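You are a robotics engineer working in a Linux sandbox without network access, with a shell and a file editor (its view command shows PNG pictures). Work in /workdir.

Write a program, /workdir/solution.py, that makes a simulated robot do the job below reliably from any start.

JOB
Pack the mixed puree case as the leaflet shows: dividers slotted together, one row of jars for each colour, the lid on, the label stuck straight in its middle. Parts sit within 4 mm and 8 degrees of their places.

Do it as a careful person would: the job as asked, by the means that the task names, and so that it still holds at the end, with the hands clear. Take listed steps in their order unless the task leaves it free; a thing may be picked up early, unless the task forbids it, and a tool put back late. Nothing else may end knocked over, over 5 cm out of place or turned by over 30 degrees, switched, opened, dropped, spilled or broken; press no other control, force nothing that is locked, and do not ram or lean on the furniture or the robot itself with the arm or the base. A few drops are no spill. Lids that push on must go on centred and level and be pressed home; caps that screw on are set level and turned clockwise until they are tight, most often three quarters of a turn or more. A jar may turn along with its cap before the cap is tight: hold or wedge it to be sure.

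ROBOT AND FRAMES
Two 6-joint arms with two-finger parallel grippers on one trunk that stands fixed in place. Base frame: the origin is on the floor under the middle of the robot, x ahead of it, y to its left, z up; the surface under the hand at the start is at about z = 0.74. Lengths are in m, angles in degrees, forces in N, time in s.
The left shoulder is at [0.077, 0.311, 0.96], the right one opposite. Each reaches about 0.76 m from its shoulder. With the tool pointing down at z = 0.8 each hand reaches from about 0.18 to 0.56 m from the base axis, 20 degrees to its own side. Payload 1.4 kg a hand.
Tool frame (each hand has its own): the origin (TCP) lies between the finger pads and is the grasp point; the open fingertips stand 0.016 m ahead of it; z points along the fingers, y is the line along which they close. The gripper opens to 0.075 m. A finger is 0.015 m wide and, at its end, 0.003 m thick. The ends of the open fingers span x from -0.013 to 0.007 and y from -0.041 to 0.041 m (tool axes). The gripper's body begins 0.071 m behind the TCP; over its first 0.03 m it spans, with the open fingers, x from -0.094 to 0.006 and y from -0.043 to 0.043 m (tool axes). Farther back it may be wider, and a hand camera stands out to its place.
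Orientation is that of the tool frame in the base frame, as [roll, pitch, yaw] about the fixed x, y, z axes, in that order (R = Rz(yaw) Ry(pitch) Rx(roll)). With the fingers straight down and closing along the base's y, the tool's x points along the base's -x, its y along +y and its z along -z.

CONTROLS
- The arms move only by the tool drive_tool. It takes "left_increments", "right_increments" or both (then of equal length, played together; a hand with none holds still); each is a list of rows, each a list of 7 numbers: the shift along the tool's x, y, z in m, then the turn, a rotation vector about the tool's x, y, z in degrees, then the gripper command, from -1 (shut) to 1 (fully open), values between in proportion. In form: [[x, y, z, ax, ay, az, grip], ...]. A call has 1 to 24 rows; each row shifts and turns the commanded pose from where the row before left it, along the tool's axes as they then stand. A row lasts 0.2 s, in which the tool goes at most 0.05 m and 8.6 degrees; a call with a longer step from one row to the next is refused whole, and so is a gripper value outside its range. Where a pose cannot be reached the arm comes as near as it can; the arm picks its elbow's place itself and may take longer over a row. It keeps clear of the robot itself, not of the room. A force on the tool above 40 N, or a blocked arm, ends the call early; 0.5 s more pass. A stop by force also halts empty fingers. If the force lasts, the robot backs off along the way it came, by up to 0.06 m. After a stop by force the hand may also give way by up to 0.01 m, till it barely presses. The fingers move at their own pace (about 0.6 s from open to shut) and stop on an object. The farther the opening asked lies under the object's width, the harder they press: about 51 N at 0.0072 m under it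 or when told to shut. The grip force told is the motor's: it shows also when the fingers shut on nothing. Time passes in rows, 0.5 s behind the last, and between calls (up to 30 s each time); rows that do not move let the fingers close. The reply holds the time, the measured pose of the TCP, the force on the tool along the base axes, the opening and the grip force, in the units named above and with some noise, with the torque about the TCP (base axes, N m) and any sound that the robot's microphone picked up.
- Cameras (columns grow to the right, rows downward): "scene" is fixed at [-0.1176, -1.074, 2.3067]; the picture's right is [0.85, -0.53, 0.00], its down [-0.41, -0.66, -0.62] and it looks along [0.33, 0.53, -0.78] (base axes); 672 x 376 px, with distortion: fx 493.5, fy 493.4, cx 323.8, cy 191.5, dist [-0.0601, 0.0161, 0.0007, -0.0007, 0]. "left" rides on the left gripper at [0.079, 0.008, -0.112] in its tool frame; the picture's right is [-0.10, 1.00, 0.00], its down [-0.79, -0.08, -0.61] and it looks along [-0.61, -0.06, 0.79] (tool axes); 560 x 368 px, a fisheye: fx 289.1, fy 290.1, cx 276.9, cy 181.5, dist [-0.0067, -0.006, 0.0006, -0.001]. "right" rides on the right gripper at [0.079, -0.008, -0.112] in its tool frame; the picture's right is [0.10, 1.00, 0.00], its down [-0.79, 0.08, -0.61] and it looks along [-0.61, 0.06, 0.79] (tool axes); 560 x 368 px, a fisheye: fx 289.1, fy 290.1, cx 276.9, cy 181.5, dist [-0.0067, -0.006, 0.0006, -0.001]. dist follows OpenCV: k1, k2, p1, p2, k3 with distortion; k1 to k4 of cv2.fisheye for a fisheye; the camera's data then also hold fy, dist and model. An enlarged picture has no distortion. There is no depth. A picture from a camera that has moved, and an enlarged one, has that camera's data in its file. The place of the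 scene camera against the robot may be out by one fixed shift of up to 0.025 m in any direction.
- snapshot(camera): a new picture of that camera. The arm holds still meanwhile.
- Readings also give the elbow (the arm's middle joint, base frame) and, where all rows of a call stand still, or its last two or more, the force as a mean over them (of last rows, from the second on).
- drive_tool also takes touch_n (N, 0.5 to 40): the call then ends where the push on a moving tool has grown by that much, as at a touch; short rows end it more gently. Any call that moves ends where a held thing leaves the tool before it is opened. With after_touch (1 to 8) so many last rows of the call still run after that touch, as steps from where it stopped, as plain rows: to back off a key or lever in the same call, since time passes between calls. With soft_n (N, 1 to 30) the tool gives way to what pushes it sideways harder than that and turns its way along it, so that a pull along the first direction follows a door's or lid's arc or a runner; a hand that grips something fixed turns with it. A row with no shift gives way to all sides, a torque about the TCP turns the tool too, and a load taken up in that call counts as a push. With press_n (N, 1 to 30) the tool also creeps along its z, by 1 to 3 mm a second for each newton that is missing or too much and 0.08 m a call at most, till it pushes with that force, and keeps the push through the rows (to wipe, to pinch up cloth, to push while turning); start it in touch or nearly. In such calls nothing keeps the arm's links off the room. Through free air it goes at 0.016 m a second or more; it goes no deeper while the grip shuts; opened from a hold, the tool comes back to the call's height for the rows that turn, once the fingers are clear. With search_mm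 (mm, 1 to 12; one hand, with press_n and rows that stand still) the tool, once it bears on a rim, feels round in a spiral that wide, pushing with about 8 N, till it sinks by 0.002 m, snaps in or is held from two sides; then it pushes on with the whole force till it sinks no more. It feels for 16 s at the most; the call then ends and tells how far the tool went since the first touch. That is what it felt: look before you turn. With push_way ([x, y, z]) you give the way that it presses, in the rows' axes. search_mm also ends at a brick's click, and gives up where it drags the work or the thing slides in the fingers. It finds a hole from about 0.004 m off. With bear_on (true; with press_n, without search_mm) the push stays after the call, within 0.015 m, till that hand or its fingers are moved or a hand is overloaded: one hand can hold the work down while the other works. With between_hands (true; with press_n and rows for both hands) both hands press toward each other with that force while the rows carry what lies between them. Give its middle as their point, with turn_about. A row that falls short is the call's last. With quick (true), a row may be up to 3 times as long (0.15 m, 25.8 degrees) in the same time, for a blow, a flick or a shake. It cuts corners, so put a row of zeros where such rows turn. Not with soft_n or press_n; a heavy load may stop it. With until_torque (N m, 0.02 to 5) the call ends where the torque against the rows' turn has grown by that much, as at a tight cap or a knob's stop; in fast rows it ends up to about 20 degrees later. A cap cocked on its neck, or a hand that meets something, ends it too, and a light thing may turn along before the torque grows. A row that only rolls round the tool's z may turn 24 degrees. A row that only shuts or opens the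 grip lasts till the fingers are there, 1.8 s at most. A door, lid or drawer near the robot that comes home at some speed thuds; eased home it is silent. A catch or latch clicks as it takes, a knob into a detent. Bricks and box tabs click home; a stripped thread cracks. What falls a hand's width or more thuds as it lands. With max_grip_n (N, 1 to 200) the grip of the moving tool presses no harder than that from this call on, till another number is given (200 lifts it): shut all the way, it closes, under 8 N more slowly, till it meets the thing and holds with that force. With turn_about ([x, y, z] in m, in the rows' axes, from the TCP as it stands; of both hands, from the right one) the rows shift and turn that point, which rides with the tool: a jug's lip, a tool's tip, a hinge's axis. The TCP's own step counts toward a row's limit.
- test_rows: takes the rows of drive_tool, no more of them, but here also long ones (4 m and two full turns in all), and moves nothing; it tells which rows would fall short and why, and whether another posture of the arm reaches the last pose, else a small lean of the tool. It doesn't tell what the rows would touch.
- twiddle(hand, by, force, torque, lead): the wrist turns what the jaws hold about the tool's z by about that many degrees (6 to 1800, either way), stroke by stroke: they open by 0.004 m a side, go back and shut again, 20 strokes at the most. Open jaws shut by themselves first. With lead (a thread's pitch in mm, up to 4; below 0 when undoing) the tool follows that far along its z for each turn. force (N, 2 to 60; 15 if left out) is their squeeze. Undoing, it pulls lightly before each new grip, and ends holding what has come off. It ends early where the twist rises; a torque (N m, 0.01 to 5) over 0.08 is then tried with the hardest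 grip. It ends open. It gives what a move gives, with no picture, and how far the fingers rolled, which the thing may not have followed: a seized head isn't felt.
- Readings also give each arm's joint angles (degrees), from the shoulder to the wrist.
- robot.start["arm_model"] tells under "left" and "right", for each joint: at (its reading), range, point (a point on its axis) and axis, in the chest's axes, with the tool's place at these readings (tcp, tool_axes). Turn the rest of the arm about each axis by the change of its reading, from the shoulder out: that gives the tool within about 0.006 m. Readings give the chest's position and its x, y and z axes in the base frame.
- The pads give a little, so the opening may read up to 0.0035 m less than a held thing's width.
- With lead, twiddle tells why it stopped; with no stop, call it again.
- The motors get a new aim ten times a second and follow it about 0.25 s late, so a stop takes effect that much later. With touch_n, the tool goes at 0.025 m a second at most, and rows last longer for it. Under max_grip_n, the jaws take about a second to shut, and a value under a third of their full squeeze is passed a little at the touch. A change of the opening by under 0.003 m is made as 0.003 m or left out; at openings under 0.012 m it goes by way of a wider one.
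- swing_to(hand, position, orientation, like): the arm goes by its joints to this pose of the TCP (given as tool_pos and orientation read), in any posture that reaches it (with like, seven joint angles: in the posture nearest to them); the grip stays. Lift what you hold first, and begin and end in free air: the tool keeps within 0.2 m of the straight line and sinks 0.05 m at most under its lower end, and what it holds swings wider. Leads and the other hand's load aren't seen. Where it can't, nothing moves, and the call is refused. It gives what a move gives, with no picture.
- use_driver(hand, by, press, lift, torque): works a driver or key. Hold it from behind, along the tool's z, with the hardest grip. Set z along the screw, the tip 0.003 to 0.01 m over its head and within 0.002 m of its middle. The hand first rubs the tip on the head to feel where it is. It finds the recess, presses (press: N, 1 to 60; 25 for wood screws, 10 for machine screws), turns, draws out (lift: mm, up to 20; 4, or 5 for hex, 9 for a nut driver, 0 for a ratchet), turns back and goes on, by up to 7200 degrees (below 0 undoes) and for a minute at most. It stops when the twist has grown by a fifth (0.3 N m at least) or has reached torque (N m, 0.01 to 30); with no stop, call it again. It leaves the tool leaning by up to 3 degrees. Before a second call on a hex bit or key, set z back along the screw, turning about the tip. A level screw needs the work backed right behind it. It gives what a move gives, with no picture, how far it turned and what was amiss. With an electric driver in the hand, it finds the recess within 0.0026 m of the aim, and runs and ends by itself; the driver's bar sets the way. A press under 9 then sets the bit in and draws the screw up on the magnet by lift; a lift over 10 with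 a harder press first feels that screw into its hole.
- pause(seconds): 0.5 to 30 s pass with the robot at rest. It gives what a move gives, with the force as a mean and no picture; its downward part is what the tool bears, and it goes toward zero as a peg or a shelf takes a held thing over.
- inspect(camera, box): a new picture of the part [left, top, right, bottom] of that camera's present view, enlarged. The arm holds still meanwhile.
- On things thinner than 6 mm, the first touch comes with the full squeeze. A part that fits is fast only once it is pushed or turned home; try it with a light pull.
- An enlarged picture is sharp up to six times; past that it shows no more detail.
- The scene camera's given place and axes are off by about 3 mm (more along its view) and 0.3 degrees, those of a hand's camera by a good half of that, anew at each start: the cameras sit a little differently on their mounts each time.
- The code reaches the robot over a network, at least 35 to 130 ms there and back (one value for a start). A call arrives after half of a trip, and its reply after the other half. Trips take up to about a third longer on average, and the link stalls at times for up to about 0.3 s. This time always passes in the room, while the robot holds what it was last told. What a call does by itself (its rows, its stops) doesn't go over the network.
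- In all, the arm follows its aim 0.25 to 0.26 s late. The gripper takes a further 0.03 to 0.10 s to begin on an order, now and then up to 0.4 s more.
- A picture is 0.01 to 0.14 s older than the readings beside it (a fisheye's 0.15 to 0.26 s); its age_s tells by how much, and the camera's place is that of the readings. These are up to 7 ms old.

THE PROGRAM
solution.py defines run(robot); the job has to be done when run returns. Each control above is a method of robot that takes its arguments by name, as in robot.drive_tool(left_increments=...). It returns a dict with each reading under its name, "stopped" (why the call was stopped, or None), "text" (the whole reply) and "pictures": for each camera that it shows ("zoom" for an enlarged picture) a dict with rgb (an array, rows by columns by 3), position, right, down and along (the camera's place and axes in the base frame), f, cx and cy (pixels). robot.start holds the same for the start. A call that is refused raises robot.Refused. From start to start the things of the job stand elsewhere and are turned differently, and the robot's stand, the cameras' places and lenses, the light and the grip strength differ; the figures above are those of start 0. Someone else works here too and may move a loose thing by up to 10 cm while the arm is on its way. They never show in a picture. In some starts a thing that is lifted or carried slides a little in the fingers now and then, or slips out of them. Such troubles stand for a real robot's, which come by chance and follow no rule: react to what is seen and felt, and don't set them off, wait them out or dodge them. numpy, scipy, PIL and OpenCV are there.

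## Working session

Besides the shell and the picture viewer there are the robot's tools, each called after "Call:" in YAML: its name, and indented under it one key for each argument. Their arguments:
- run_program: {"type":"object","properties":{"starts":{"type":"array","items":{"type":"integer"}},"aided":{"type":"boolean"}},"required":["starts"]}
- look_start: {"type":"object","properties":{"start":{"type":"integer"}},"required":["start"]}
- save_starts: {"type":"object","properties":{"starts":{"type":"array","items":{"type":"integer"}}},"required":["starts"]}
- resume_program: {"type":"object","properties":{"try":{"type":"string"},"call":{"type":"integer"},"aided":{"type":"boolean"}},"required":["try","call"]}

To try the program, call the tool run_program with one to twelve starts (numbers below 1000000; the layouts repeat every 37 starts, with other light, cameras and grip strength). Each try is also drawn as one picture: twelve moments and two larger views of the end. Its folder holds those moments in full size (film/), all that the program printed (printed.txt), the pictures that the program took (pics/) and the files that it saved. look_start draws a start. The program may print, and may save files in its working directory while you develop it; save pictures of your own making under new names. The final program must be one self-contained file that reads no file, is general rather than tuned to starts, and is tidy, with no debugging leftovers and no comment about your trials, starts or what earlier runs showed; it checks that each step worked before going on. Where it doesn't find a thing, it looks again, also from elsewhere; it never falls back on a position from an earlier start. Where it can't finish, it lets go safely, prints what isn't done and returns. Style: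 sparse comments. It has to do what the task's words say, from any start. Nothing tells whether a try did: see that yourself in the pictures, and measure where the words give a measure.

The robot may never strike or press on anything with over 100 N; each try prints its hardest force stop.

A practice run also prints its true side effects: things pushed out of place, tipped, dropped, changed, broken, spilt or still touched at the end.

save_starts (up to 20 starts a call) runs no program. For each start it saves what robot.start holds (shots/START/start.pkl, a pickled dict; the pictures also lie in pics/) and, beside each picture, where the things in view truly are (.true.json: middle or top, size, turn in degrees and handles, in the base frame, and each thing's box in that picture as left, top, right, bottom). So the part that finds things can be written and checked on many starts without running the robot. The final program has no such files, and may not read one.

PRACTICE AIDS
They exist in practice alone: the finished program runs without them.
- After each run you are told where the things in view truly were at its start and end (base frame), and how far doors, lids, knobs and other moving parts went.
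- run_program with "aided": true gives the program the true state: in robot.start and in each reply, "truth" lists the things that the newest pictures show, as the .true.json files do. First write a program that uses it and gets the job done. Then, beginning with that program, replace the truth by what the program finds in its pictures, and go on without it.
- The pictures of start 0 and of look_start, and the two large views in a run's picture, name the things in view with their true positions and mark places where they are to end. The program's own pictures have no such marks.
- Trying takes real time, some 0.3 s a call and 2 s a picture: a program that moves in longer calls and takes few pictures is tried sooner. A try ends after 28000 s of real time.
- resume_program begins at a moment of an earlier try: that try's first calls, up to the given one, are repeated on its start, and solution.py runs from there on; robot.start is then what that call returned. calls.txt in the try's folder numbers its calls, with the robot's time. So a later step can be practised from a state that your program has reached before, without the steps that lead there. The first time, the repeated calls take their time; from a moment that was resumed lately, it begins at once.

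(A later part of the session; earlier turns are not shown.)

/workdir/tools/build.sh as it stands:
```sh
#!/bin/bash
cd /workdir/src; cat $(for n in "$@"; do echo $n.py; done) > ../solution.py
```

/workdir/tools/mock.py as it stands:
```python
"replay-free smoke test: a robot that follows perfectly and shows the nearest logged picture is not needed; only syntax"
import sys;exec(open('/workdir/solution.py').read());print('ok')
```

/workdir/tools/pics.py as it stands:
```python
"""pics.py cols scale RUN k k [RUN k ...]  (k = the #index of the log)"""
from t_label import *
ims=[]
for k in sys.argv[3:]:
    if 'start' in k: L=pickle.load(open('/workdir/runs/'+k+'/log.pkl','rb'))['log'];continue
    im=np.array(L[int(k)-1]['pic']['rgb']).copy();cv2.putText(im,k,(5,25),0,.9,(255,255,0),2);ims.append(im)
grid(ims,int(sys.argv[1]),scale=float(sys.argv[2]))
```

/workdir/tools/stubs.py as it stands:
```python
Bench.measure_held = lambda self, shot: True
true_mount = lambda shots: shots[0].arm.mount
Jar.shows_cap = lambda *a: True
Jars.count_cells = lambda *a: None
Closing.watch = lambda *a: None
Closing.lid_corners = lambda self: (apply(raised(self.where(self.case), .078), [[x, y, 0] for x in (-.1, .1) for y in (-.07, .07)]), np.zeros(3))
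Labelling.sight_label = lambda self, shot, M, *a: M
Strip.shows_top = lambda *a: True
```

```bash
cd /workdir/src; cat models.py find.py | head -300; cat dbg.py
```

```text
def block(x0, x1, y0, y1, z0, z1):
    return np.array([[x0 + x1, y0 + y1, z0 + z1], [x1 - x0, y1 - y0, z1 - z0]]) / 2


def mix(shot, weights):
    return shot.rgb @ np.float32(weights)


class Thing:
    """A thing's edges for the cameras and its solids for the hands, in its own frame."""
    z, strong, noise, enough, weight = TABLE, .25, 1., 30, 0.
    lift, likely, near, share, slack = 0., .3, 1., .7, 1.

    def maps(self, shot):
        return [shot.blue]


class Case(Thing):
    name, pattern, level, yaws = 'case', CASE_PATTERN, .815, range(0, 180, 5)
    A, B, H, FLOOR, PITCH = .1125, .084, .075, .004, .057
    OUTER, likely = (.1205, .088), .22
    solids = [block(-.1205, .1205, -.088, .088, 0, FLOOR), block(-.1205, .1205, B, .088, 0, H),
              block(-.1205, .1205, -.088, -B, 0, H), block(A, .1205, -.088, .088, 0, H), block(-.1205, -A, -.088, .088, 0, H)]

    def edges(self, eye):
        a, b, h = self.A, self.B, self.H
        E = [edge([-a + .004, s * b, h], [a - .004, s * b, h], [0, s, 0]) for s in (1, -1)]
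        E += [edge([s * a, y0, h], [s * a, y1, h], [s, 0, 0]) for s in (1, -1)
              for y0, y1 in ((-b + .003, -.035), (-.021, .021), (.035, b - .003))]
        return np.concatenate(E)


class Strip(Thing):
    """The origin is the middle of the top edge."""
    enough, weight, width = 12, .01, .0023

    def __init__(self, index):
        self.index, self.long = index, index < 2
        self.name = f'{"long" if self.long else "short"} strip {index + 1 - 2 * (not self.long)}'
        self.a, self.h = (.115, .048) if self.long else (.0825, .05)
        self.in_rack = pose([0, RACK[index][0], .008 + self.h])
        self.solids = [block(-self.a, self.a, -.0015, .0015, -self.h, 0)]

    def top(self):
        cuts = [-.111, -.064, -.05, -.007, .007, .05, .064, .111] if self.long else [-.079, .079]
        return np.concatenate([edge([x0, 0, 0], [x1, 0, 0], [0, 1, 0], 0, .003) for x0, x1 in zip(cuts[::2], cuts[1::2])])

    def held(self, first, shot, T):
        """The strip's pose in the hand: flat between the pads, its side measured on its top edge."""
        across = np.array([0, np.sign(T[1, 1]), 0])
        along = T[:3, 0] * [1, 0, 1] / np.hypot(T[0, 0], T[2, 0])
        T = inv(shot.mount) @ pose(T[:3, 3] * [1, 0, 1], np.c_[along, across, np.cross(along, across)])
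        fit = track(shot, T, self.top(), [shot.blue], shot.free, np.diag([.3, 1, .3, 1, 1, 5]) ** 2 * 1e-6)
        LOG('held', self.name, fit)
        return shot.mount @ fit['T'] if fit and fit['share'] > .6 else None

    def shows_top(self, shot, T, spread):
        """Whether the picture has the top edge where pose T has it, within about a spread of heights."""
        cov = np.diag([.001, .0007, spread, .002, spread / self.a, .005]) ** 2
        fit = track(shot, inv(shot.camera()) @ T, self.top(), [shot.blue], shot.free, cov)
        LOG('top', self.name, fit)
        return bool(fit) and fit['share'] > .5 and fit['count'] >= 10 and fit['odd'] < 3.2

    def ends(self, eye, depth):
        E = []
        for s in (1, -1):
            y = np.sign(eye[1]) * (.0015 if s * eye[0] < self.a else -.0015)
            E.append(edge([s * self.a, y, -.004], [s * self.a, y, -depth], [-s, 0, 0], 1, step=.003))
        return np.concatenate(E)

    def edges(self, eye):
        return np.r_[self.top(), self.ends(eye, .03)]

    def maps(self, shot):
        return [shot.blue, 1.5 * mix(shot, [1, 0, -1])]


def moved(E, T):
    return np.c_[apply(T, E[:, :3]), E[:, 3:6] @ T[:3, :3].T, E[:, 6:9] @ T[:3, :3].T, E[:, 9:]]


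class Rack(Thing):
    name, level, yaws = 'rack', .797, range(-140, -40, 3)
    solids = [block(-.078, .078, -.078, .078, 0, .008), block(-.058, .058, -.073, .073, 0, .026)]
    GROUND, enough, share, maps = (.125, .09), 15, .86, Strip.maps

    def __init__(self, strips):
        self.strips = list(strips)

    @property
    def pattern(self):
        lines = [RACK[strip.index] for strip in self.strips]
        return [('line', 2, [(-a, a, y - .002, y + .002) for y, a in lines]),
                ('line', -1, [(-.08, .08, y + .008, y + .022) for y, _ in RACK[:4]]),
                ('brown', .5, [(-.075, .075, lines[0][0] - .01, lines[-1][0] + .01)]),
                ('line', -.7, [(x, x + .024, y - .003, y + .003) for y, a in lines for x in (a + .006, -a - .03)])]

    def edges(self, eye):
        return np.concatenate([moved(s.edges(apply(inv(s.in_rack), eye)), s.in_rack) for s in self.strips])


class Jar(Thing):
    PROFILE = [(.068, 0), (.068, .021), (.0665, .022), (.055, .022), (.046, .0255), (.004, .0255), (0, .022), (0, 0)]
    ROUND = np.array([rz(t)[:, 0] for t in np.linspace(0, 2 * np.pi, 48, endpoint=False)])
    HUES = {'purple': (.6, -1), 'green': (-1, .4), 'orange': (1, .1)}
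    strong, noise, slack, enough, weight, width = .15, 1.5, 1.5, 16, .17, .044
    solids = [block(-.02, .02, -.02, .02, 0, .068)]

    def __init__(self, colour, index):
        self.colour, self.name = colour, f'{colour} jar {index + 1}'

    def edges(self, eye):
        out, round_ = self.ROUND, self.ROUND @ rz(np.pi / 2).T
        E = [np.c_[r * out + [0, 0, z], round_, -out, np.zeros((48, 2))] for z, r in self.PROFILE[1:-1]]
        for z0, z1, r in ((.056, .066, .022), (.006, .036, .0255)):
            for s in (1, -1):
                a = np.arctan2(eye[1], eye[0]) + s * np.arccos(min(1, r / np.hypot(*eye[:2])))
                n = np.array([np.cos(a), np.sin(a), 0])
                E.append(edge(r * n + [0, 0, z0], r * n + [0, 0, z1], -n, step=.003))
        E = np.concatenate(E)
        ray = [0, 0, .04] - eye
        across = np.linalg.svd(ray[None])[2][1:]
        flat = (E[:, :3] - eye) @ across.T / ((E[:, :3] - eye) @ ray)[:, None] * (ray @ ray)
        hull = ConvexHull(flat).equations
        gap = flat @ hull[:, :2].T + hull[:, 2]
        normal = hull[np.argmax(gap, 1), :2] @ across
        tangent = E[:, 3:6] @ across.T @ across
        along = abs((normal * tangent).sum(1)) < .25 * np.linalg.norm(tangent, axis=1)
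        E[:, 6:9] = -normal
        cap = np.c_[.0213 * out + [0, 0, .0677], round_, -out, np.ones(48), np.zeros(48)]
        opaque = abs(E[:, 2] - .046) > .008
        return np.r_[E[(gap.max(1) > -.00008) & along & opaque], cap[out @ -ray > .4 * np.hypot(*ray[:2])]]

    def maps(self, shot):
        a, b = self.HUES[self.colour]
        return [np.clip(a * shot.rg + b * shot.gb, 0, 1.1), np.log(shot.rgb.mean(2) + .08)]

    def held(self, first, shot, T):
        """The jar's pose in the hand, from how its print and cap have moved since the first picture."""
        eye = apply(inv(T), shot.mount[:3, 3])
        z = np.arange(.005, .068, .0013)
        line = [*zip(np.interp(z, *np.transpose(self.PROFILE[-2:0:-1])), z), *[(r, .068) for r in np.arange(-.024, -.017, .0013)]]
        turns = np.arctan2(eye[1], eye[0]) + np.linspace(-.8, .8, 18)
        return slide(first, shot, T, np.array([rz(t) @ [r, 0, z] for t in turns for r, z in line]), self.maps)

    def shows_cap(self, shot, T):
        """Whether the picture has the cap of this colour where pose T has it; None if that's hidden."""
        out = self.ROUND
        hue, seen = shot.at(shot.colour(self.colour), apply(T, .012 * out + [0, 0, .068]))
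        if seen.mean() < .6:
            return None
        E = np.c_[.0213 * out + [0, 0, .0677], out @ rz(np.pi / 2).T, -out, np.ones(48), np.zeros(48)]
        spread = np.diag([2, 2, 1.5, 1, 1, 1]) ** 2 * 1e-6
        fit = track(shot, inv(shot.camera()) @ T, E, self.maps(shot), shot.free, spread, .12, 1.5, 1.2)
        LOG('cap', self.name, fit, hue.mean(), seen.mean())
        return bool(fit) and fit['count'] >= 13 and fit['odd'] < 4 and hue[seen].mean() > .7


class Lid(Thing):
    """The origin is the middle of the top face."""
    name, pattern, level, yaws = 'lid', LID_PATTERN, .7965, range(0, 180, 5)
    A, B, BAND, H, WALL = .125, .0927, .0705, .028, .003
    GROUND, z, lift, strong, weight, width = (.135, .103), .7965, .001, .1, .05, .028
    solids = [block(-A, A, -B, B, -H, 0)]

    def edges(self, eye):
        a, b, c, h = self.A, self.B, self.BAND, self.H
        E = []
        for s in (1, -1):
            E += [edge([-a + .004, s * y, 0], [a - .004, s * y, 0], [0, side, 0], step=.007) for y, side in ((c, -s), (b, s))]
            E += [edge([s * a, t * (c + .003), 0], [s * a, t * (b - .003), 0], [s, 0, 0]) for t in (1, -1)]
            if s * eye[1] > b + .04:
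                E.append(edge([-a + .004, s * b, -h], [a - .004, s * b, -h], [0, 0, 1], step=.01))
            if s * eye[0] > a + .04:
                E.append(edge([s * a, -b + .004, -h], [s * a, b - .004, -h], [0, 0, 1], step=.01))
            elif s * eye[0] < a - .01:
                E.append(edge([s * a, -c + .004, 0], [s * a, c - .004, 0], [-s, 0, 0]))
        return np.concatenate(E)

    def maps(self, shot):
        return [mix(shot, [1, -1, 0])]


class Label(Thing):
    """The origin is the label's middle; y points to the top of its text."""
    name, pattern, level, yaws = 'label', LABEL_PATTERN, .815, range(-126, -50, 6)
    A, B, GROUND = .038, .038, (.065, .1)
    z, lift, strong, noise, near, share = .815, .002, .4, 2., .28, .8
    solids, width = [block(-A, A, -B, B, -.001, 0)], 0

    def __init__(self, part=-B):
        self.part = part
        self.enough = .45 * len(self.edges(None))

    def edges(self, eye):
        """The outline of the part beyond y = self.part."""
        a, b = self.A, self.B
        E = [edge([-a + .002, s * b, 0], [a - .002, s * b, 0], [0, -s, 0], step=.003) for s in (1, -1) if s * b >= self.part]
        return np.concatenate(E + [edge([s * a, self.part + .002, 0], [s * a, b - .002, 0], [-s, 0, 0], step=.003) for s in (1, -1)])


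DISPENSER = block(-.052, .052, -.012, .085, -.075, -.001)


def fit_thing(shot, thing, T, cov, room=None):
    """Track a thing from its likely pose in the camera; None where the picture doesn't bear it out."""
    E = thing.edges(inv(T)[:3, 3])
    if room:
        E = E[~room.hides(shot.camera()[:3, 3], apply(shot.camera() @ T, E[:, :3]))]
    fit = len(E) >= thing.enough and track(shot, T, E, thing.maps(shot), shot.free, cov, thing.strong, thing.noise, thing.slack)
    return fit if fit and fit['count'] >= thing.enough else None


def find_jars(shots, colour, count=6):
    """Places where the pictures agree on a cap of that colour, with the share of agreement."""
    top = floor_grid(TABLE + .068, (.1, .85, -.62, .6))
    r = np.hypot(*np.mgrid[-11:12, -11:12]) * CELL
    disc, ring = [(m / m.sum()).astype(np.float32) for m in (r < .0185, (r > .026) & (r < .032))]
    total, weight, views = 0, 1e-6, 0
    for shot in shots:
        cap, seen = shot.at(shot.colour(colour), top)
        eye = shot.camera()[:3, 3]
        slant = (eye[2] - top[..., 2]) / np.linalg.norm(top - eye, axis=-1)
        w = (cv2.filter2D(seen.astype(np.float32), -1, disc) > .97) * (slant > .42) * slant ** 2
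        body, below = shot.at(shot.colour('tinted'), top - [0, 0, .045])
        score = cv2.filter2D(cap, -1, disc) - .3 * cv2.filter2D(cap * seen, -1, ring) - .5 * (1 - body) * below
        total, weight, views = total + w * score, weight + w, views + (w > 0)
    score = (total / (weight + .05)).astype(np.float32)
    return [(v, top[i, j, :2], views[i, j]) for i, j, v in peaks(score, count, .045)]


TABLE = .74
CELL = .003


def floor_grid(z, box):
    x, y = np.meshgrid(np.arange(box[0], box[1], CELL), np.arange(box[2], box[3], CELL), indexing='ij')
    return np.stack([x, y, np.full_like(x, z)], -1)


def peaks(score, count, apart):
    score = score.copy()
    for _ in range(count):
        i, j = np.unravel_index(np.argmax(score), score.shape)
        yield i, j, score[i, j]
        cv2.circle(score, (int(j), int(i)), int(apart / CELL), -9, -1)


def search(shot, z, pattern, yaws, near=None):
    """Likely places of a flat pattern: (look, weight, rectangles as x0, x1, y0, y1) at height z."""
    P = floor_grid(z, (.1, .95, -.8, .7))
    maps = {}
    for look, _, _ in pattern:
        value, seen = shot.at(shot.colour(look), P)
        maps[look] = ((2 * value - 1) * seen).astype(np.float32)
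    n = int(max(np.hypot(*np.abs(np.reshape(r, (2, 2))).max(1)) for _, _, rects in pattern for r in rects) / CELL) + 1
    u, v = np.mgrid[-n:n + 1, -n:n + 1] * CELL
    scores = []
    for yaw in yaws:
        x, y = u * np.cos(yaw) + v * np.sin(yaw), v * np.cos(yaw) - u * np.sin(yaw)
        kernels = dict.fromkeys(maps, 0)
        for look, weight, rects in pattern:
            inside = np.any([(x >= r[0]) & (x <= r[1]) & (y >= r[2]) & (y <= r[3]) for r in rects], 0)
            kernels[look] = kernels[look] + weight * inside / inside.sum()
        scores.append(sum(cv2.filter2D(maps[k], -1, kernels[k].astype(np.float32), borderType=cv2.BORDER_CONSTANT)
                          for k in maps))
    scores = np.array(scores) / sum(abs(weight) for _, weight, _ in pattern)
    if near is not None:
        scores *= np.linalg.norm(P[..., :2] - near, axis=-1) < .14
    return [(score, pose([*P[i, j, :2], TABLE], rz(yaws[np.argmax(scores[:, i, j])])))
            for i, j, score in peaks(scores.max(0), 5, .025)]


def mirrored(*rects):
    return [r for x0, x1, y0, y1 in rects for r in ((x0, x1, y0, y1), (-x1, -x0, -y1, -y0))]


CASE_PATTERN = [('tinted', 1, [(-.1, .1, -.07, .07)]),
                ('tinted', 1, mirrored((-.105, .105, .068, .079), (.095, .107, -.078, .078))),
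                ('tinted', -1.5, mirrored((-.12, .12, .087, .1), (.116, .13, -.09, .09))),
                ('line', 1.5, mirrored((-.11, .11, .083, .089), (.113, .12, -.085, .085)))]
LID_PATTERN = [('brown', 1, [(-.12, .12, -.06, .06)]), ('teal', 2, mirrored((-.12, .12, .07, .09))),
               ('teal', -.5, mirrored((.13, .15, -.09, .09))), ('brown', -.7, mirrored((.13, .15, -.06, .06)))]
RACK = [(-.06, .115), (-.03, .115), (0, .0825), (.03, .0825), (.06, .0825)]
LABEL_PATTERN = [('white', 1, [(-.035, .035, -.035, .035)]),
                 ('white', -1, mirrored((-.045, .045, .042, .052), (.042, .049, -.045, .045)))]


import pickle, traceback
np.set_printoptions(precision=1, suppress=True, linewidth=200)
SHOTS = []
CALLS = [0]
class Counted:
    def __init__(s, robot): s._r = robot; s.start = robot.start; s.Refused = robot.Refused
    def __getattr__(s, k):
        f = getattr(s._r, k)
        def g(**kw):
            r = f(**kw); CALLS[0] += 1
            return r
        return g
def LOG(*a):
    out = []
    if a[0] == 'text' and not a[1]: return
    if a[0] == 'job': globals()['JOB'] = a[1]; return
    if a[0] == 'state': save_state(a[1], 'state_%d.pkl' % CALLS[0]); a = ('state', len(a[1].undone()))
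    for x in a:
        if isinstance(x, dict): out.append('n%d/%d odd%.1f d%s %s' % (x['count'], x['seen'].sum(), x['odd'], x['shift'][:3] * 1e3, np.degrees(x['shift'][3:])))
        elif isinstance(x, np.ndarray) and x.shape == (4, 4): out.append('(%.4f %.4f %.4f|%s)' % (*x[:3, 3], Rot.from_matrix(x[:3, :3]).as_euler('xyz', degrees=True)))
        elif isinstance(x, tuple): out.append('(' + ' '.join('%.3g' % v for v in x) + ')')
        elif isinstance(x, (float, np.floating)): out.append('%.4g' % x)
        else: out.append(str(x))
    if a[0] == 'check' and a[3] is None or a[0] == 'way': return
    with open('log.txt', 'a') as f: f.write('#%d/%d ' % (len(SHOTS), CALLS[0]) + ' '.join(out) + '\n')
def _picture(self, arm):
    reply = self.robot.snapshot(camera=arm.hand)
    q0 = arm.q.copy()
    s = Shot(reply['pictures'][arm.hand], arm)
    SHOTS.append(dict(q0=q0, q=arm.q.copy(), tag='', truth=reply.get('truth'), tool=arm.tool(), in_hand=arm.in_hand, hand=arm.hand, pic=s.pic, opening=arm.opening, link=s.link, mount=arm.mount, err=arm.err.copy(),
                      held={h: (a.held.name, a.tool() @ a.in_hand) for h, a in self.arms.items() if a.held},
                      things={t.name: self.where(t) for t in self.standing + list(self.packed)}))
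    return s
Bench.picture = _picture
MOVES = []
_follow = Arm.follow
def _f(self, path, *a, **k):
    q0, way = self.q.copy(), self.way.copy()
    _follow(self, path, *a, **k)
    MOVES.append(dict(hand=self.hand, k=len(SHOTS), n=len(path), q0=q0, way0=way, way=self.way.copy(), q=self.q.copy(), want=path[-1] - self.play, cmd=ik(self.hand, self.cmd)[0], w=self.held.weight if self.held else 0, bias=self.bias.copy(), fr=self.friction.copy()))
Arm.follow = _f
_init = Shot.__init__
def _shot(self, pic, arm):
    _init(self, pic, arm); self.pic = pic
Shot.__init__ = _shot
def save_state(job, path):
    n = lambda t: t and t.name
    arms = {h: {k: (n(v) if k == 'held' else v) for k, v in vars(a).items() if k not in ('robot', 'first', 'partner')} for h, a in job.arms.items()}
    pickle.dump(dict(arms=arms, cal=(job.cal.slots, job.cal.x, job.cal.P), standing=[n(t) for t in job.standing], rack=[n(t) for t in job.rack.strips],
                     packed={n(t): T for t, T in job.packed.items()}, rest={k: v for k, v in vars(job).items() if isinstance(v, (np.ndarray, float, int))}), open(path, 'wb'))
def load_state(robot, path):
    S = pickle.load(open(path, 'rb'))
    def init(a, robot, hand): a.robot = robot; a.first = None; vars(a).update(S['arms'][hand])
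    Arm.__init__ = init
    job = Job(robot); job.jars = [Jar(c, i) for c in Jar.HUES for i in range(4)]
    by = {t.name: t for t in job.jars + job.strips + [job.case, job.rack, job.lid, job.label]}; by[None] = None
    job.cal.slots, job.cal.x, job.cal.P = S['cal']; vars(job).update(S['rest'])
    if job.lid_on: job.lid.z = job.lid.level = .818
    job.standing = [by[n] for n in S['standing']]; job.rack.strips = [by[n] for n in S['rack']]; job.packed = {by[n]: T for n, T in S['packed'].items()}
    for a in job.arms.values(): a.held = by[a.held]
    return job
_run = run
def run(robot):
    try: _run(Counted(robot))
    except Exception: LOG(traceback.format_exc()); print(traceback.format_exc().splitlines()[-1][:150])
    if 'JOB' in globals(): save_state(JOB, 'state.pkl')
    pickle.dump(dict(log=SHOTS, moves=MOVES, truth=robot.start.get('truth')), open('log.pkl', 'wb'))
```

```bash
cd /workdir/tools; cat simall.sh b.sh res.sh; cat sim.py; wc -l mock.py; ls ../layouts
```

```text
cd /workdir; export OMP_NUM_THREADS=1 OPENBLAS_NUM_THREADS=1
python3 tools/sim.py 0 1 2 3 4 5 6 7 8 9 > /tmp/s1.txt 2>&1 &
python3 tools/sim.py 10 11 12 13 14 15 16 17 18 19 > /tmp/s2.txt 2>&1; wait; cat /tmp/s1.txt /tmp/s2.txt | cut -c1-${1:-230}
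cd /workdir; tools/build.sh kin view track shot arm world find models room bench strips jars lid label shift job "$@" dbg && python3 tools/mock.py
#!/bin/bash
# res.sh RUN CALL [python statements] : solution.py resumes from that saved state
cat > /workdir/src/xr.py <<EOF


def run(robot):
    global JOB
    job = JOB = load_state(robot, '/workdir/runs/$1/state_$2.pkl')
    CALLS[0] = $2
    job.troubles, job.surveyed = 0, True
    ${3:-print(job.work())}
    job.finish()
EOF
/workdir/tools/b.sh xr
"""offline kinematic mock: python3 tools/sim.py [-v] starts...  (runs solution.py w/o dbg, perception bypassed)"""
import sys,json,pickle,traceback,time,os
import numpy as np
np.set_printoptions(precision=1,suppress=True,linewidth=200)
src=open('/workdir/solution.py').read().split('\nimport pickle, traceback')[0]
verbose='-v' in sys.argv
g={'LOG':(lambda *a:print('  ',*[('%.4g'%x if isinstance(x,float) else x) for x in a]) if verbose else None)}
g['traceback']=traceback
g['save_state']=lambda *a:None
exec(compile(src,'solution.py','exec'),g);globals().update({k:v for k,v in g.items() if not k.startswith('__')})
class Refused(Exception): pass
class Fake:
    Refused=Refused
    def __init__(s,start):
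        s.start=pickle.load(open(f'/workdir/shots/{start}/start.pkl','rb'))
        s.cmd={h:reading(s.start,h) for h in SIDE};s.q={h:ik(h,s.cmd[h])[0] for h in SIDE};s.open={h:.075 for h in SIDE};s.calls=0;s.rows=0;s.pics=0;s.worst=[]
    def reply(s):
        r={'stopped':None,'text':''}
        for h in SIDE:
            T=fk(h,s.q[h]);r[h+'_tool_pos']=T[:3,3];r[h+'_orientation']=Rot.from_matrix(T[:3,:3]).as_euler('xyz',degrees=True);r[h+'_opening']=s.open[h];r[h+'_wrist_force']=[0,0,0]
        s.calls+=1;return r
    def drive_tool(s,left_increments=None,right_increments=None,**o):
        for h,rows in (('left',left_increments),('right',right_increments)):
            if not rows: continue
            assert 1<=len(rows)<=24
            arm=s.job.arms[h]
            for r in rows:
                assert np.linalg.norm(r[:3])<=.05 and np.linalg.norm(r[3:6])<=8.6 and -1<=r[6]<=1,r
                s.cmd[h]=nudge(s.cmd[h],np.r_[r[:3],np.radians(r[3:6])]);qc=ik(h,s.cmd[h])[0];qc=qc-arm.sag(qc)
                f=np.radians([[.35,1.1,.2,.9,.65,.6],[.35,1.1,1.1,.4,.65,.6]])
                s.q[h]=np.clip(s.q[h],qc-f[0],qc+f[1]);s.rows+=1
                want=(r[6]+1)/2*.075
                s.open[h]=max(want,s.width(h) if want<.001 else 0)
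        return s.reply()
    def width(s,h):
        arm=s.job.arms[h]
        if arm.held: t=arm.held
        else:
            P=apply(arm.tool(),[0,0,.012]);things=s.job.standing+s.job.rack.strips+list(s.job.packed)
            def dist(t):
                p=apply(inv(s.job.where(t)),P);return min(np.linalg.norm(np.maximum(abs(p-c)-hh,0)) for c,hh in t.solids)
            t=min(things,key=dist)
            if dist(t)>.006: return 0.
        return {Strip:.0023,Jar:.042,Lid:.026,Label:.0001,Case:.007,Rack:.01}[type(t)]
    def swing_to(s,hand,position,orientation):
        s.cmd[hand]=pose(position,Rot.from_euler('xyz',orientation,degrees=True).as_matrix());return s.reply()
    def pause(s,seconds): return s.reply()
class Pic:
    def __init__(s,arm): s.arm,s.hand=arm,arm.hand;s.C=arm.tool()@arm.mount
    def camera(s): return s.C
def layout(start):
    real=f'/workdir/layouts/{start%37}.pkl'
    if os.path.exists(real): return pickle.load(open(real,'rb'))
    t=json.load(open(f'/workdir/shots/{start}/pics/000_scene.true.json'));t=t if isinstance(t,list) else t['things']
    P=lambda k,z=.74:pose([*k['centre'][:2],z],rz(np.radians(k['yaw'])));rng=np.random.default_rng(start)
    L={'case':P(t[0]),'rack':P(t[3])};c,r=L['case'][:3,3],L['rack'][:3,3]
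    L['lid']=pose([r[0]+.225,min(r[1]-.06,c[1]-.3),.7965],rz(np.radians(rng.uniform(80,100))))
    jars=[np.array(k['centre'][:2]) for k in t[6:]]
    for _ in range(999):
        p=np.array([c[0]+rng.uniform(.13,.22),c[1]+rng.uniform(.34,.45)])
        if all(np.linalg.norm(p+[.02,0]-j)>.11 for j in jars): break
    L['label']=pose([*p,.815],rz(np.radians(rng.uniform(-100,-80))))
    while len(jars)<12:
        p=c[:2]+rng.uniform([-.17,-.2],[.15,.5])
        if all(np.linalg.norm(p-j)>.09 for j in jars) and all((abs(apply(inv(L[k]),[*p,0])[:2])>m).any() for k,m in (('case',[.165,.133]),('rack',[.16,.12]),('lid',[.17,.14]),('label',[.1,.13]))): jars.append(p)
    for i,k in enumerate(rng.permutation(12)): L[f'{list(Jar.HUES)[i//4]} jar {i%4+1}']=pose([*jars[k],.74])
    return L
def simulate(start,run=None):
    robot=Fake(start);L=layout(start)
    init=Bench.__init__
    def new(self,r): init(self,r);r.job=self
    def picture(self,arm): robot.pics+=1;return Pic(arm)
    def spot(self,thing,shots,**o):
        if thing not in self.standing: self.stand(thing,L[thing.name])
        return True
    def count(self,shots,*a,**o):
        for j in self.jars:
            if j not in self.standing and j not in self.packed: self.stand(j,L[j.name])
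        return True
    Bench.__init__,Bench.picture,Bench.check,Bench.spot,Bench.count_jars=new,picture,lambda *a,**k:True,spot,count
    if os.path.exists('/workdir/tools/stubs.py'): exec(open('/workdir/tools/stubs.py').read(),g)
    t=time.time();log=[];old=g['LOG'];g['LOG']=lambda *a:(log.append(a),old(*a))
    try: (run(robot,L) if run else g['run'](robot));out='ok'
    except Exception as e: out=traceback.format_exc()[-900:] if verbose else repr(e)+' '+'>'.join(f.name for f in traceback.extract_tb(e.__traceback__)[2:])
    Bench.__init__=init;g['LOG']=old
    drops=[round(a[5][2]*1e3) for a in log if a[0]=='direct']
    print(start,np.round(L['case'][:2,3]*1e3),round(np.degrees(yaw_of(L['case']))),out,'| calls',robot.calls,'pics',robot.pics,'detours',sum(a[0]=='detour' for a in log),'drops',drops,*[a[2] for a in log if a[:2]==('note','trouble')],*['slide %s %s %d'%(a[2],np.round((a[4]-a[3])[:2,3]*1e3),np.degrees(wrap(yaw_of(a[4])-yaw_of(a[3])))) for a in log if a[:2]==('note','slide')],'cleared',sum(a[0]=='clear' for a in log),'%.0fs'%(time.time()-t),flush=True)
if __name__=='__main__':
    for s in [int(a) for a in sys.argv[1:] if a!='-v']: simulate(s)
2 mock.py
0.pkl
1.pkl
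10.pkl
12.pkl
13.pkl
14.pkl
16.pkl
18.pkl
2.pkl
3.pkl
4.pkl
5.pkl
6.pkl
7.pkl
8.pkl
9.pkl
```

```bash
cd /workdir; tools/b.sh x3; export OMP_NUM_THREADS=1 OPENBLAS_NUM_THREADS=1; (timeout 560 python3 tools/sim.py 4 6 10 > /tmp/s1.txt 2>&1 &) ; timeout 560 python3 tools/sim.py 14 16 13 > /tmp/s2.txt 2>&1; sleep 5; cat /tmp/s1.txt /tmp/s2.txt | cut -c1-300
```

```text
ok
4 [414. -53.] 96 ok | calls 738 pics 139 detours 0 drops [0, 0, 0, 3, 0, 0, 0, 0, 0, 0, 6, 9] slide left [30.  0.] 0 cleared 0 64s
6 [443. -78.] 96 ok | calls 729 pics 139 detours 0 drops [0, 0, 6, 0, 0, 0, 0, 0, 0, 0, 6, 9] slide right [0. 0.] 8 cleared 0 54s
14 [402. -55.] 92 ok | calls 731 pics 139 detours 0 drops [0, 0, 6, 0, 0, 0, 0, 0, 0, 0, 6, 9] slide right [0. 0.] 8 cleared 0 64s
16 [ 499. -131.] 94 ok | calls 725 pics 139 detours 0 drops [0, 0, 0, 9, 0, 0, 0, 0, 0, 0, 6, 9] slide right [0. 0.] -8 cleared 0 45s
13 [ 581. -188.] 83 ok | calls 762 pics 155 detours 2 drops [0, 0, 0, 9, 0, 0, 0, 0, 0, 3, 9, 12] slide right [0. 0.] -15 slide right [15.  0.] 0 cleared 0 43s
```

```bash
sleep 45; cat /tmp/s1.txt | cut -c1-300; cd /workdir; cat src/label.py
```

```text
4 [414. -53.] 96 ok | calls 738 pics 139 detours 0 drops [0, 0, 0, 3, 0, 0, 0, 0, 0, 0, 6, 9] slide left [30.  0.] 0 cleared 0 64s
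6 [443. -78.] 96 ok | calls 729 pics 139 detours 0 drops [0, 0, 6, 0, 0, 0, 0, 0, 0, 0, 6, 9] slide right [0. 0.] 8 cleared 0 54s
10 [ 464. -208.] 93 ok | calls 726 pics 139 detours 0 drops [0, 0, 0, 12, 0, 0, 0, 0, 0, 0, 12, 9] slide right [0. 0.] 8 cleared 0 45s


LABEL_JAWS, FLAP, OVER_LABEL = .024, -.0127, (.24, 0, 12)
ON_FINGER = np.diag([.003, .003, .002, .1, .1, .1]) ** 2
ON_LID = np.diag([.003, .003, .0003, .15, .01, .04]) ** 2


def on_label(side, turn, roll, dip=0., twist=0.):
    """The hand's pose on a near corner of the label; the twist starts the peel."""
    return pose([side * .028, -.025, 0], ry(-side * twist) @ rx(-dip) @ pinch(np.pi / 2 + turn, 0, roll)) @ inv(TIP)


def laying(grip, dip, slope, height=0.):
    """The hand's pose over the label's place, with the flap at a dip and the rest sloping down to the far edge."""
    run = Label.B - FLAP
    return pose([0, Label.B - run * np.cos(slope), height + run * np.sin(slope)], rx(-dip)) @ pose([0, -FLAP, 0]) @ grip


def undrooped(in_hand):
    """The hand's pose on the held label's flap, and the angle by which the rest droops."""
    up = np.array([0, np.sign(in_hand[1, 2]), 0])
    along = in_hand[:3, 0] * [1, 0, 1] / np.hypot(in_hand[0, 0], in_hand[2, 0])
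    grip = pose([0, FLAP, 0]) @ inv(pose(apply(in_hand, [0, FLAP, 0]), np.c_[along, np.cross(up, along), up]))
    return grip, -np.arcsin((grip @ in_hand)[2, 1])


class Labelling(Closing):
    """Peels the label off by a corner and rolls it onto the lid."""

    def label_path(self, place, grip, dip):
        """The hand's poses: high over the lid, far edge down, laid up to the flap, drawn away."""
        poses = [place @ laying(grip, dip, slope, height) for slope, height in ((dip, .022), (dip, 0), (0, .001))]
        return poses + [backed(poses[-1], .03, .008)]

    def label_plans(self, top):
        """The ways to bring the label to a lid that lies at top: cost, pinch, turn on the lid and dip there."""
        arm, W = self.left, self.where(self.label)
        room, lid = self.room(arm, [self.label], True), Room([(top, Lid.solids[0])], [], [])
        for side, turn, roll in product((-1, 1), D(range(-8, 41, 8)), D([90, -90])):
            grip = side, side * turn, roll
            T = W @ on_label(*grip, D(25), D(9))
            poses = [backed(T, .035), T, raised(T, .05), W @ on_label(*grip, D(25), D(18))]
            if not (self.reaches(arm, poses[3]) and all(self.allows(arm, room, P, LABEL_JAWS, .002) for P in poses[:3])):
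                continue
            for F, dip in product((pose(), HALF_TURN), D([29, 36, 43])):
                path = self.label_path(top @ F, on_label(*grip), dip)
                space = min(arm.solve(P)[1] for P in poses + path)
                if space > self.margin and self.fits(arm, lid, raised(path[2], .004), .008, .002):
                    for cost, _ in self.viewpoints(self.right, top[:3, 3], *OVER_LABEL, path[::2]):
                        yield .1 / space + abs(turn - D(8)) + 3 * dip + cost / 5, grip, F, dip
                        break

    def peel(self, W, grip):
        """Lift the pinched corner in small steps; whether the label came along."""
        arm = self.left
        for twist in D([9, 18]):
            for height in (.006, .012, .018, .025, .032, .04):
                T = raised(W @ on_label(*grip, D(25), twist), height)
                arm.line(T, .003)
                LOG('peel', height, arm.miss(T, TIP[:3, 3])[0] * 1e3)
                if arm.miss(T, TIP[:3, 3])[0][2] > .008:
                    break
            else:
                return True
        return False

    def fetch_label(self):
        arm = self.left
        arm.fingers(.075)
        self.cal.loosen('label', .004, .03)
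        self.circle(arm, self.label, [(-25, 35, .18), (20, 42, .18)])
        plan = min(self.label_plans(self.where(self.lid)), key=lambda plan: plan[0], default=None)
        if plan is None:
            raise Trouble('there is no way to take the label to the lid')
        _, grip, self.label_turn, self.label_dip = plan
        LOG('note', 'label plan', self.where(self.label), grip[0], np.degrees([*grip[1:], self.label_dip]))
        G = raised(on_label(*grip, D(25), D(9)), -.002)
        arm.fingers(LABEL_JAWS)
        self.travel(arm, backed(self.where(self.label) @ G, .045, .03))
        if not self.check(self.picture(arm), self.label, .5):
            raise Trouble('the label is not where it was')
        W = self.where(self.label)
        arm.line(backed(W @ G, .03), .008)
        arm.settle(backed(W @ G, .03), .002)
        arm.line(W @ G, .004)
        arm.settle(W @ G, .0015, TIP[:3, 3])
        arm.fingers(0, 50, 4)
        if not self.peel(W, grip):
            arm.line(W @ G, .004)
            arm.fingers(LABEL_JAWS, rows=3)
            arm.line(backed(W @ G, .035), .006)
            raise Trouble('the label does not come off its feeder')
        arm.held, arm.in_hand = self.label, inv(on_label(*grip))
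        self.standing.remove(self.label)
        arm.came = [backed(W @ G, .035), W @ G, raised(W @ G, .06)]
        arm.line(arm.came[-1], .006)

    def sight_label(self, shot, M, spread, pivot, part):
        """Fit the label beyond y = part, likely at M from its place with a spread about a pivot; None if it isn't seen."""
        T, cov = self.cal.expect(shot, 'lid')
        lid = fit_thing(shot, self.lid, T, 4 * cov)
        if not lid or lid['share'] < .5:
            raise Trouble('the lid is not where it was')
        place = lid['T'] @ self.label_turn
        fit = fit_thing(shot, Label(part), place @ M, seen_from(pose(-pivot), spread))
        LOG('sight', lid, fit, *([inv(place) @ fit['T'] @ pose([0, Label.B, 0])] if fit else []))
        return inv(place) @ fit['T'] if fit and fit['share'] > .6 else None

    def lay_label(self):
        """Set the far edge down and lower the rest onto the lid, keeping the edge on its line by sight."""
        arm, eye, dip = self.left, self.right, self.label_dip

        def ahead():
            return self.label_path(self.where(self.lid) @ self.label_turn, inv(arm.in_hand), dip)
        LOG('state', self)
        self.stand_by(eye, self.lid, (0, 0, 0), OVER_LABEL, lambda: ahead()[::2])
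        self.travel(arm, ahead()[0])
        place, far = self.where(self.lid) @ self.label_turn, np.array([0, Label.B, 0])
        for height, scale in ((.009, 1), (.004, .3), (0, .3)):
            M = self.sight_label(self.picture(eye), inv(place) @ arm.tool() @ arm.in_hand, scale ** 2 * ON_FINGER,
                                 inv(arm.in_hand)[:3, 3], -Label.B if scale == 1 else FLAP)
            if M is None:
                arm.held = None
                raise Trouble('the label is not seen in the hand')
            arm.in_hand = inv(arm.tool()) @ place @ M
            grip, droop = undrooped(arm.in_hand)
            T = place @ laying(grip, dip, dip + droop, height)
            arm.line(T, .003)
            arm.settle(T, .0007, apply(arm.in_hand, far))
            LOG('hover', np.degrees(droop), arm.miss(T, apply(arm.in_hand, far))[0] @ place[:3, :3] * 1e3)
        fix = np.zeros(3)
        for slope in (dip + droop) * np.array([.8, .55, .3, 0, 0]):
            T = place @ pose(fix) @ laying(grip, dip, slope, .001)
            arm.line(T, .002)
            arm.settle(T, .0007, TIP[:3, 3], 4)
            M = self.sight_label(self.picture(eye), pose(far, rx(-slope / 2)) @ pose(-far), ON_LID, far, -FLAP)
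            miss = arm.miss(T, TIP[:3, 3])[0] @ place[:3, :3]
            LOG('lay', np.degrees(slope), fix * 1e3, miss * 1e3)
            if M is not None:
                fix = np.clip(fix - .8 * (apply(M, far) - far + miss) * [1, 1, 0], -.003, .003)
        if miss[2] < -.005:
            raise Trouble('the label does not get down to the lid')
        self.let_go(arm, .012)
        arm.line(backed(arm.tool(), .03, .008), .003)
        self.park(eye)
        self.withdraw(arm)

    def inspect_label(self):
        """The label's pose from its place; None if it isn't seen there."""
        eye = self.right
        eye.fingers(.075)
        self.park(self.left)
        for turn in (0, 35, -35):
            shot, = self.circle(eye, self.lid, [(turn, 15, .24)])
            M = self.sight_label(shot, pose(), np.diag([.005, .005, .001, .03, .03, .08]) ** 2, np.zeros(3), -Label.B)
            if M is not None:
                LOG('laid', M)
                return M
        return None

    def find_label(self):
        """A label that isn't on the lid is still on its feeder, or clings to the fingers."""
        arm = self.left
        self.park(self.right)
        if not self.spot(self.label, [self.look(arm, self.where(self.label)[:3, 3], .18, 0, 35)]):
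            arm.fingers(0, 50, 4)
            arm.held = self.label

    def stick_label(self):
        if self.label in self.standing:
            self.fetch_label()
        if self.left.held:
            self.lay_label()
        if self.inspect_label() is None:
            self.find_label()
            raise Trouble('the label is not seen on the lid')
        L = self.where(self.lid)
        spots = sorted(product(np.linspace(-.03, .03, 4), repeat=2), key=lambda p: np.hypot(*p))
        self.press(apply(L, [[x, y, 0] for x, y in spots]), .008)
        M = self.inspect_label()
        if M is None or np.linalg.norm((self.where(self.lid) - L)[:3, 3]) > .008:
            raise Trouble('the label has moved under the pressing')
        self.stuck = True
        shift, turn = np.hypot(*M[:2, 3]), abs(np.degrees(yaw_of(M)))
        if shift > .004 or turn > 8:
            print(f'Not done: the label is stuck {shift * 1000:.0f} mm and {turn:.0f} degrees from its place.')
```

Call:
run_program:
  starts: [10,13,11,15]
  aided: true

```text
start 10: the simulator could not run this start; take another

start 13: the program ran to its end; ended at 1054 s after 544 calls; force stops 0; side effects: none; picture: runs/049_start13/film.png
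truly, at the start (base frame, m): puree case middle [0.584, -0.188, 0.777], turned -97.0 degrees; long divider strip middle [0.394, -0.468, 0.772], turned -86.0 degrees; long divider strip middle [0.424, -0.466, 0.772], turned -86.0 degrees; short divider strip middle [0.454, -0.464, 0.773], turned -86.0 degrees; short divider strip middle [0.484, -0.461, 0.773], turned -86.0 degrees; short divider strip middle [0.514, -0.459, 0.773], turned -86.0 degrees; puree jar middle [0.541, 0.273, 0.774], turned 27.0 degrees; puree jar middle [0.428, 0.363, 0.774], turned -132.0 degrees; puree jar middle [0.511, 0.099, 0.774], turned 173.0 degrees; puree jar middle [0.409, -0.258, 0.774], turned -125.0 degrees; puree jar middle [0.429, 0.235, 0.774], turned 24.0 degrees; puree jar middle [0.639, 0.189, 0.774], turned 114.0 degrees; puree jar middle [0.416, 0.15, 0.774], turned 80.0 degrees; puree jar middle [0.404, -0.03, 0.774], turned 144.0 degrees; puree jar middle [0.746, 0.341, 0.774], turned 53.0 degrees; puree jar middle [0.594, 0.075, 0.774], turned -173.0 degrees
truly, at the end (base frame, m): puree case middle [0.563, -0.161, 0.777], turned -105.0 degrees; long divider strip middle [0.59, -0.17, 0.77], turned 75.0 degrees; long divider strip middle [0.535, -0.155, 0.77], turned 75.0 degrees; short divider strip middle [0.548, -0.217, 0.769], turned -15.0 degrees; short divider strip middle [0.563, -0.162, 0.769], turned -16.0 degrees; short divider strip middle [0.489, -0.462, 0.765], turned -86.0 degrees; puree jar middle [0.541, 0.273, 0.774], turned 27.0 degrees; puree jar middle [0.428, 0.363, 0.774], turned -132.0 degrees; puree jar middle [0.511, 0.099, 0.774], turned 173.0 degrees; puree jar middle [0.409, -0.258, 0.774], turned -125.0 degrees; puree jar middle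 [0.429, 0.235, 0.774], turned 24.0 degrees; puree jar middle [0.639, 0.189, 0.774], turned 114.0 degrees; puree jar middle [0.416, 0.15, 0.774], turned 80.0 degrees; puree jar middle [0.404, -0.03, 0.774], turned 144.0 degrees; puree jar middle [0.746, 0.341, 0.774], turned 53.0 degrees; puree jar middle [0.594, 0.075, 0.774], turned -173.0 degrees
Not done: short strip 3, purple jar 1, purple jar 2, purple jar 3, purple jar 4, green jar 1, green jar 2, green jar 3, green jar 4, orange jar 1, orange jar 2, orange jar 3, orange jar 4, lid, label. Gave up because 'short strip 3'.

start 11: the program ran to its end; ended at 1593 s after 1044 calls; force stops 0; side effects: none; picture: runs/049_start11/film.png
truly, at the start (base frame, m): puree case middle [0.537, -0.153, 0.777], turned -96.0 degrees; long divider strip middle [0.33, -0.409, 0.772], turned -94.0 degrees; long divider strip middle [0.36, -0.41, 0.772], turned -94.0 degrees; short divider strip middle [0.39, -0.412, 0.773], turned -94.0 degrees; short divider strip middle [0.42, -0.414, 0.773], turned -94.0 degrees; short divider strip middle [0.45, -0.416, 0.773], turned -94.0 degrees; puree jar middle [0.44, 0.421, 0.774], turned -98.0 degrees; puree jar middle [0.432, 0.172, 0.774], turned -35.0 degrees; puree jar middle [0.305, 0.1, 0.774], turned 175.0 degrees; puree jar middle [0.513, 0.069, 0.774], turned 133.0 degrees; puree jar middle [0.344, 0.349, 0.774], turned 124.0 degrees; puree jar middle [0.604, 0.104, 0.774], turned -146.0 degrees; puree jar middle [0.402, 0.043, 0.774], turned 29.0 degrees; puree jar middle [0.351, -0.109, 0.774], turned 8.0 degrees; puree jar middle [0.496, 0.284, 0.774], turned -45.0 degrees; puree jar middle [0.312, 0.186, 0.774], turned -96.0 degrees
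truly, at the end (base frame, m): puree case middle [0.554, -0.093, 0.777], turned -105.0 degrees; case lid middle [0.553, -0.091, 0.804], turned -105.0 degrees; case label middle [0.549, -0.092, 0.818], turned -104.0 degrees; strip holder middle [0.392, -0.412, 0.752], turned -94.0 degrees; nozzle cap middle [0.402, 0.575, 0.749], turned -55.0 degrees; nozzle cap middle [0.332, 0.615, 0.749], turned -95.0 degrees; nozzle cap middle [0.402, 0.66, 0.749], turned -75.0 degrees; nozzle cap middle [0.332, 0.7, 0.749], turned -115.0 degrees; lid rest middle [0.586, -0.446, 0.767], turned -84.0 degrees
Not done: the label is stuck 4 mm and 0 degrees from its place.

start 15: the program ran to its end; ended at 1232 s after 696 calls; force stops 0; side effects: none; picture: runs/049_start15/film.png
truly, at the start (base frame, m): puree case middle [0.547, -0.121, 0.777], turned -93.0 degrees; long divider strip middle [0.419, -0.418, 0.772], turned -99.0 degrees; long divider strip middle [0.449, -0.422, 0.772], turned -99.0 degrees; short divider strip middle [0.478, -0.427, 0.773], turned -99.0 degrees; short divider strip middle [0.508, -0.432, 0.773], turned -99.0 degrees; short divider strip middle [0.538, -0.436, 0.773], turned -99.0 degrees; puree jar middle [0.474, 0.239, 0.774], turned 95.0 degrees; puree jar middle [0.586, 0.118, 0.774], turned 11.0 degrees; puree jar middle [0.406, 0.394, 0.774], turned 118.0 degrees; puree jar middle [0.676, 0.085, 0.774], turned 173.0 degrees; puree jar middle [0.395, 0.269, 0.774], turned 90.0 degrees; puree jar middle [0.695, -0.021, 0.774], turned -105.0 degrees; puree jar middle [0.508, 0.42, 0.774], turned -14.0 degrees; puree jar middle [0.401, -0.197, 0.774], turned -155.0 degrees; puree jar middle [0.615, 0.29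, 0.774], turned 53.0 degrees; puree jar middle [0.399, 0.116, 0.774], turned -54.0 degrees
truly, at the end (base frame, m): puree case middle [0.547, -0.153, 0.777], turned -99.0 degrees; long divider strip middle [0.575, -0.159, 0.77], turned 81.0 degrees; long divider strip middle [0.519, -0.15, 0.77], turned 80.0 degrees; short divider strip middle [0.538, -0.21, 0.769], turned -9.0 degrees; short divider strip middle [0.547, -0.154, 0.769], turned -9.0 degrees; short divider strip middle [0.556, -0.098, 0.769], turned -9.0 degrees; puree jar middle [0.467, 0.239, 0.774], turned 95.0 degrees; puree jar middle [0.586, 0.118, 0.774], turned 11.0 degrees; puree jar middle [0.406, 0.394, 0.774], turned 118.0 degrees; puree jar middle [0.676, 0.085, 0.774], turned 173.0 degrees; puree jar middle [0.395, 0.269, 0.774], turned 90.0 degrees; puree jar middle [0.695, -0.021, 0.774], turned -105.0 degrees; puree jar middle [0.508, 0.42, 0.774], turned -14.0 degrees; puree jar middle [0.401, -0.197, 0.774], turned -155.0 degrees; puree jar middle [0.581, 0.2, 0.765], turned 81.0 degrees; puree jar middle [0.606, -0.136, 0.778], turned -87.0 degrees
Not done: purple jar 4, green jar 1, green jar 2, green jar 3, green jar 4, orange jar 1, orange jar 2, orange jar 3, orange jar 4, lid, label. Gave up because a purple jar is not to be seen.
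```

```bash
cd /workdir; for s in 13 11 15; do echo == $s; grep -E " (note|stopped|clear|laid) " runs/049_start$s/log.txt | cut -c1-260 | head -30; done; ls runs | tail -5
```

```text
== 13
#19/45 note slide right (0.5809 -0.1885 0.7400|[ 0.   0.  82.8]) (0.5665 -0.1587 0.7400|[ 0.   0.  74.8]) (0.1165 0.0711 0.0736|[180.  40.  90.])
#26/90 note caught long strip 1 0.06691 0
#36/193 note caught short strip 1 0.06801 0
#36/213 note caught short strip 1 0.02125 2.5
#45/284 note lost short strip 3 stopped in row 8 (right hand): the held thing left the tool; the commanded pose is now the measured one
#45/284 stopped right the short strip 3 slipped out
#45/284 note trouble the short strip 3 slipped out
#59/321 note trouble Traceback (most recent call last):
#73/356 note trouble Traceback (most recent call last):
#93/403 note trouble Traceback (most recent call last):
#113/450 note trouble Traceback (most recent call last):
#133/497 note trouble Traceback (most recent call last):
#153/544 note trouble Traceback (most recent call last):
== 11
#19/45 note slide right (0.5318 -0.1541 0.7400|[ 0.   0.  84.2]) (0.5320 -0.1532 0.7400|[ 0.   0.  76.2]) (-0.1165 0.0369 0.0757|[180.  28.  90.])
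#58/342 note caught purple jar 1 0.04662 [ 0. -1.]
#71/443 stopped left stopped in row 5 (left hand): the arm was blocked; the commanded pose is now the measured one
#71/443 note trouble stopped in row 5 (left hand): the arm was blocked; the commanded pose is now the measured one
#98/651 note caught green jar 1 0.04608 [0. 0.]
#125/859 note lid plan (0.5012 -0.5605 0.7702|[0.  0.  6.1]) [  0. -90.  12.  12.]
#134/923 note label plan (0.5820 0.2404 0.8158|[  0.    0.  -89.4]) -1 [-16. -90.  29.]
#144/988 laid (0.0012 -0.0033 0.0003|[0.3 0.4 0.5])
#145/1043 laid (0.0015 -0.0039 0.0004|[0.9 0.6 0.5])
== 15
#19/45 note slide right (0.5423 -0.1242 0.7400|[ 0.   0.  87.2]) (0.5424 -0.1530 0.7400|[ 0.   0.  79.3]) (-0.1165 -0.0174 0.0736|[180.  40.  90.])
#70/432 note lost purple jar 4 stopped in row 10 (left hand): the held thing left the tool; the commanded pose is now the measured one
#70/432 stopped left the purple jar 4 slipped out
#70/432 note trouble the purple jar 4 slipped out
#84/470 note trouble a purple jar is not to be seen
#98/506 note trouble a purple jar is not to be seen
#118/553 note trouble a purple jar is not to be seen
#138/600 note trouble a purple jar is not to be seen
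#158/648 note trouble a purple jar is not to be seen
#178/696 note trouble a purple jar is not to be seen
048_start8
049_start10
049_start11
049_start13
049_start15
```

```bash
cd /workdir; grep -n -A14 "#59/321 note" runs/049_start13/log.txt | cut -c1-200; sed -n '/^#43\//,/^#46\//p' runs/049_start13/log.txt | cut -c1-200 | tail -22; ls runs/049_start10; tail -3 runs/049_start10/log.txt
```

```text
467:#59/321 note trouble Traceback (most recent call last):
468-  File "solution.py", line 2390, in attempt
469-    step()
470-    ~~~~^^
471-  File "solution.py", line 2372, in take_stock
472-    self.arrange()
473-    ~~~~~~~~~~~~^^
474-  File "solution.py", line 2331, in arrange
475-    if self.workable(case, holds, .07) and not self.shadowed(case, .002):
476-       ~~~~~~~~~~~~~^^^^^^^^^^^^^^^^^^
477-  File "solution.py", line 2201, in workable
478-    if not (trial.strip_seats(strip, inv(arm.in_hand)) if arm.held is strip else trial.plan_strip(strip)):
479-                                                                                 ~~~~~~~~~~~~~~~~^^^^^^^
480-  File "solution.py", line 1468, in plan_strip
481-    arm, start = self.right, self.where(strip)
#43/277 check right rack n47/47 odd3.1 d[-0.4 -2.7 -0.6] [-0.2  0.   0. ]
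#44/280 check right rack n39/39 odd2.8 d[-0.  -2.2 -0. ] [-0.1  0.  -0. ]
#45/284 text ['stopped in row 8 (right hand): the held thing left the tool; the commanded pose is now the measured one']
#45/284 note lost short strip 3 stopped in row 8 (right hand): the held thing left the tool; the commanded pose is now the measured one
#45/284 stopped right the short strip 3 slipped out
#45/284 note trouble the short strip 3 slipped out
#45/284 state 15
#46/289 check right case n103/103 odd0.2 d[-0.6 -0.6  0.1] [-0. -0. -0.]
log.txt
pics
printed.txt
solution.py
state_0.pkl
state_126.pkl
state_166.pkl
state_205.pkl
state_245.pkl
state_286.pkl
state_328.pkl
state_371.pkl
state_413.pkl
state_454.pkl
state_497.pkl
state_540.pkl
state_580.pkl
state_621.pkl
state_659.pkl
state_697.pkl
state_736.pkl
state_758.pkl
state_769.pkl
state_83.pkl
#122/767 check left case n121/121 odd1.5 d[-0.   1.4 -0.4] [ 0.1  0.  -0. ]
#122/769 note trouble the lid does not reach the case
#122/769 state 2
```

```bash
cd /workdir/tools; python3 pics.py 3 1 049_start13 43 44 45 46 47 58
```

```text
(no output)
```

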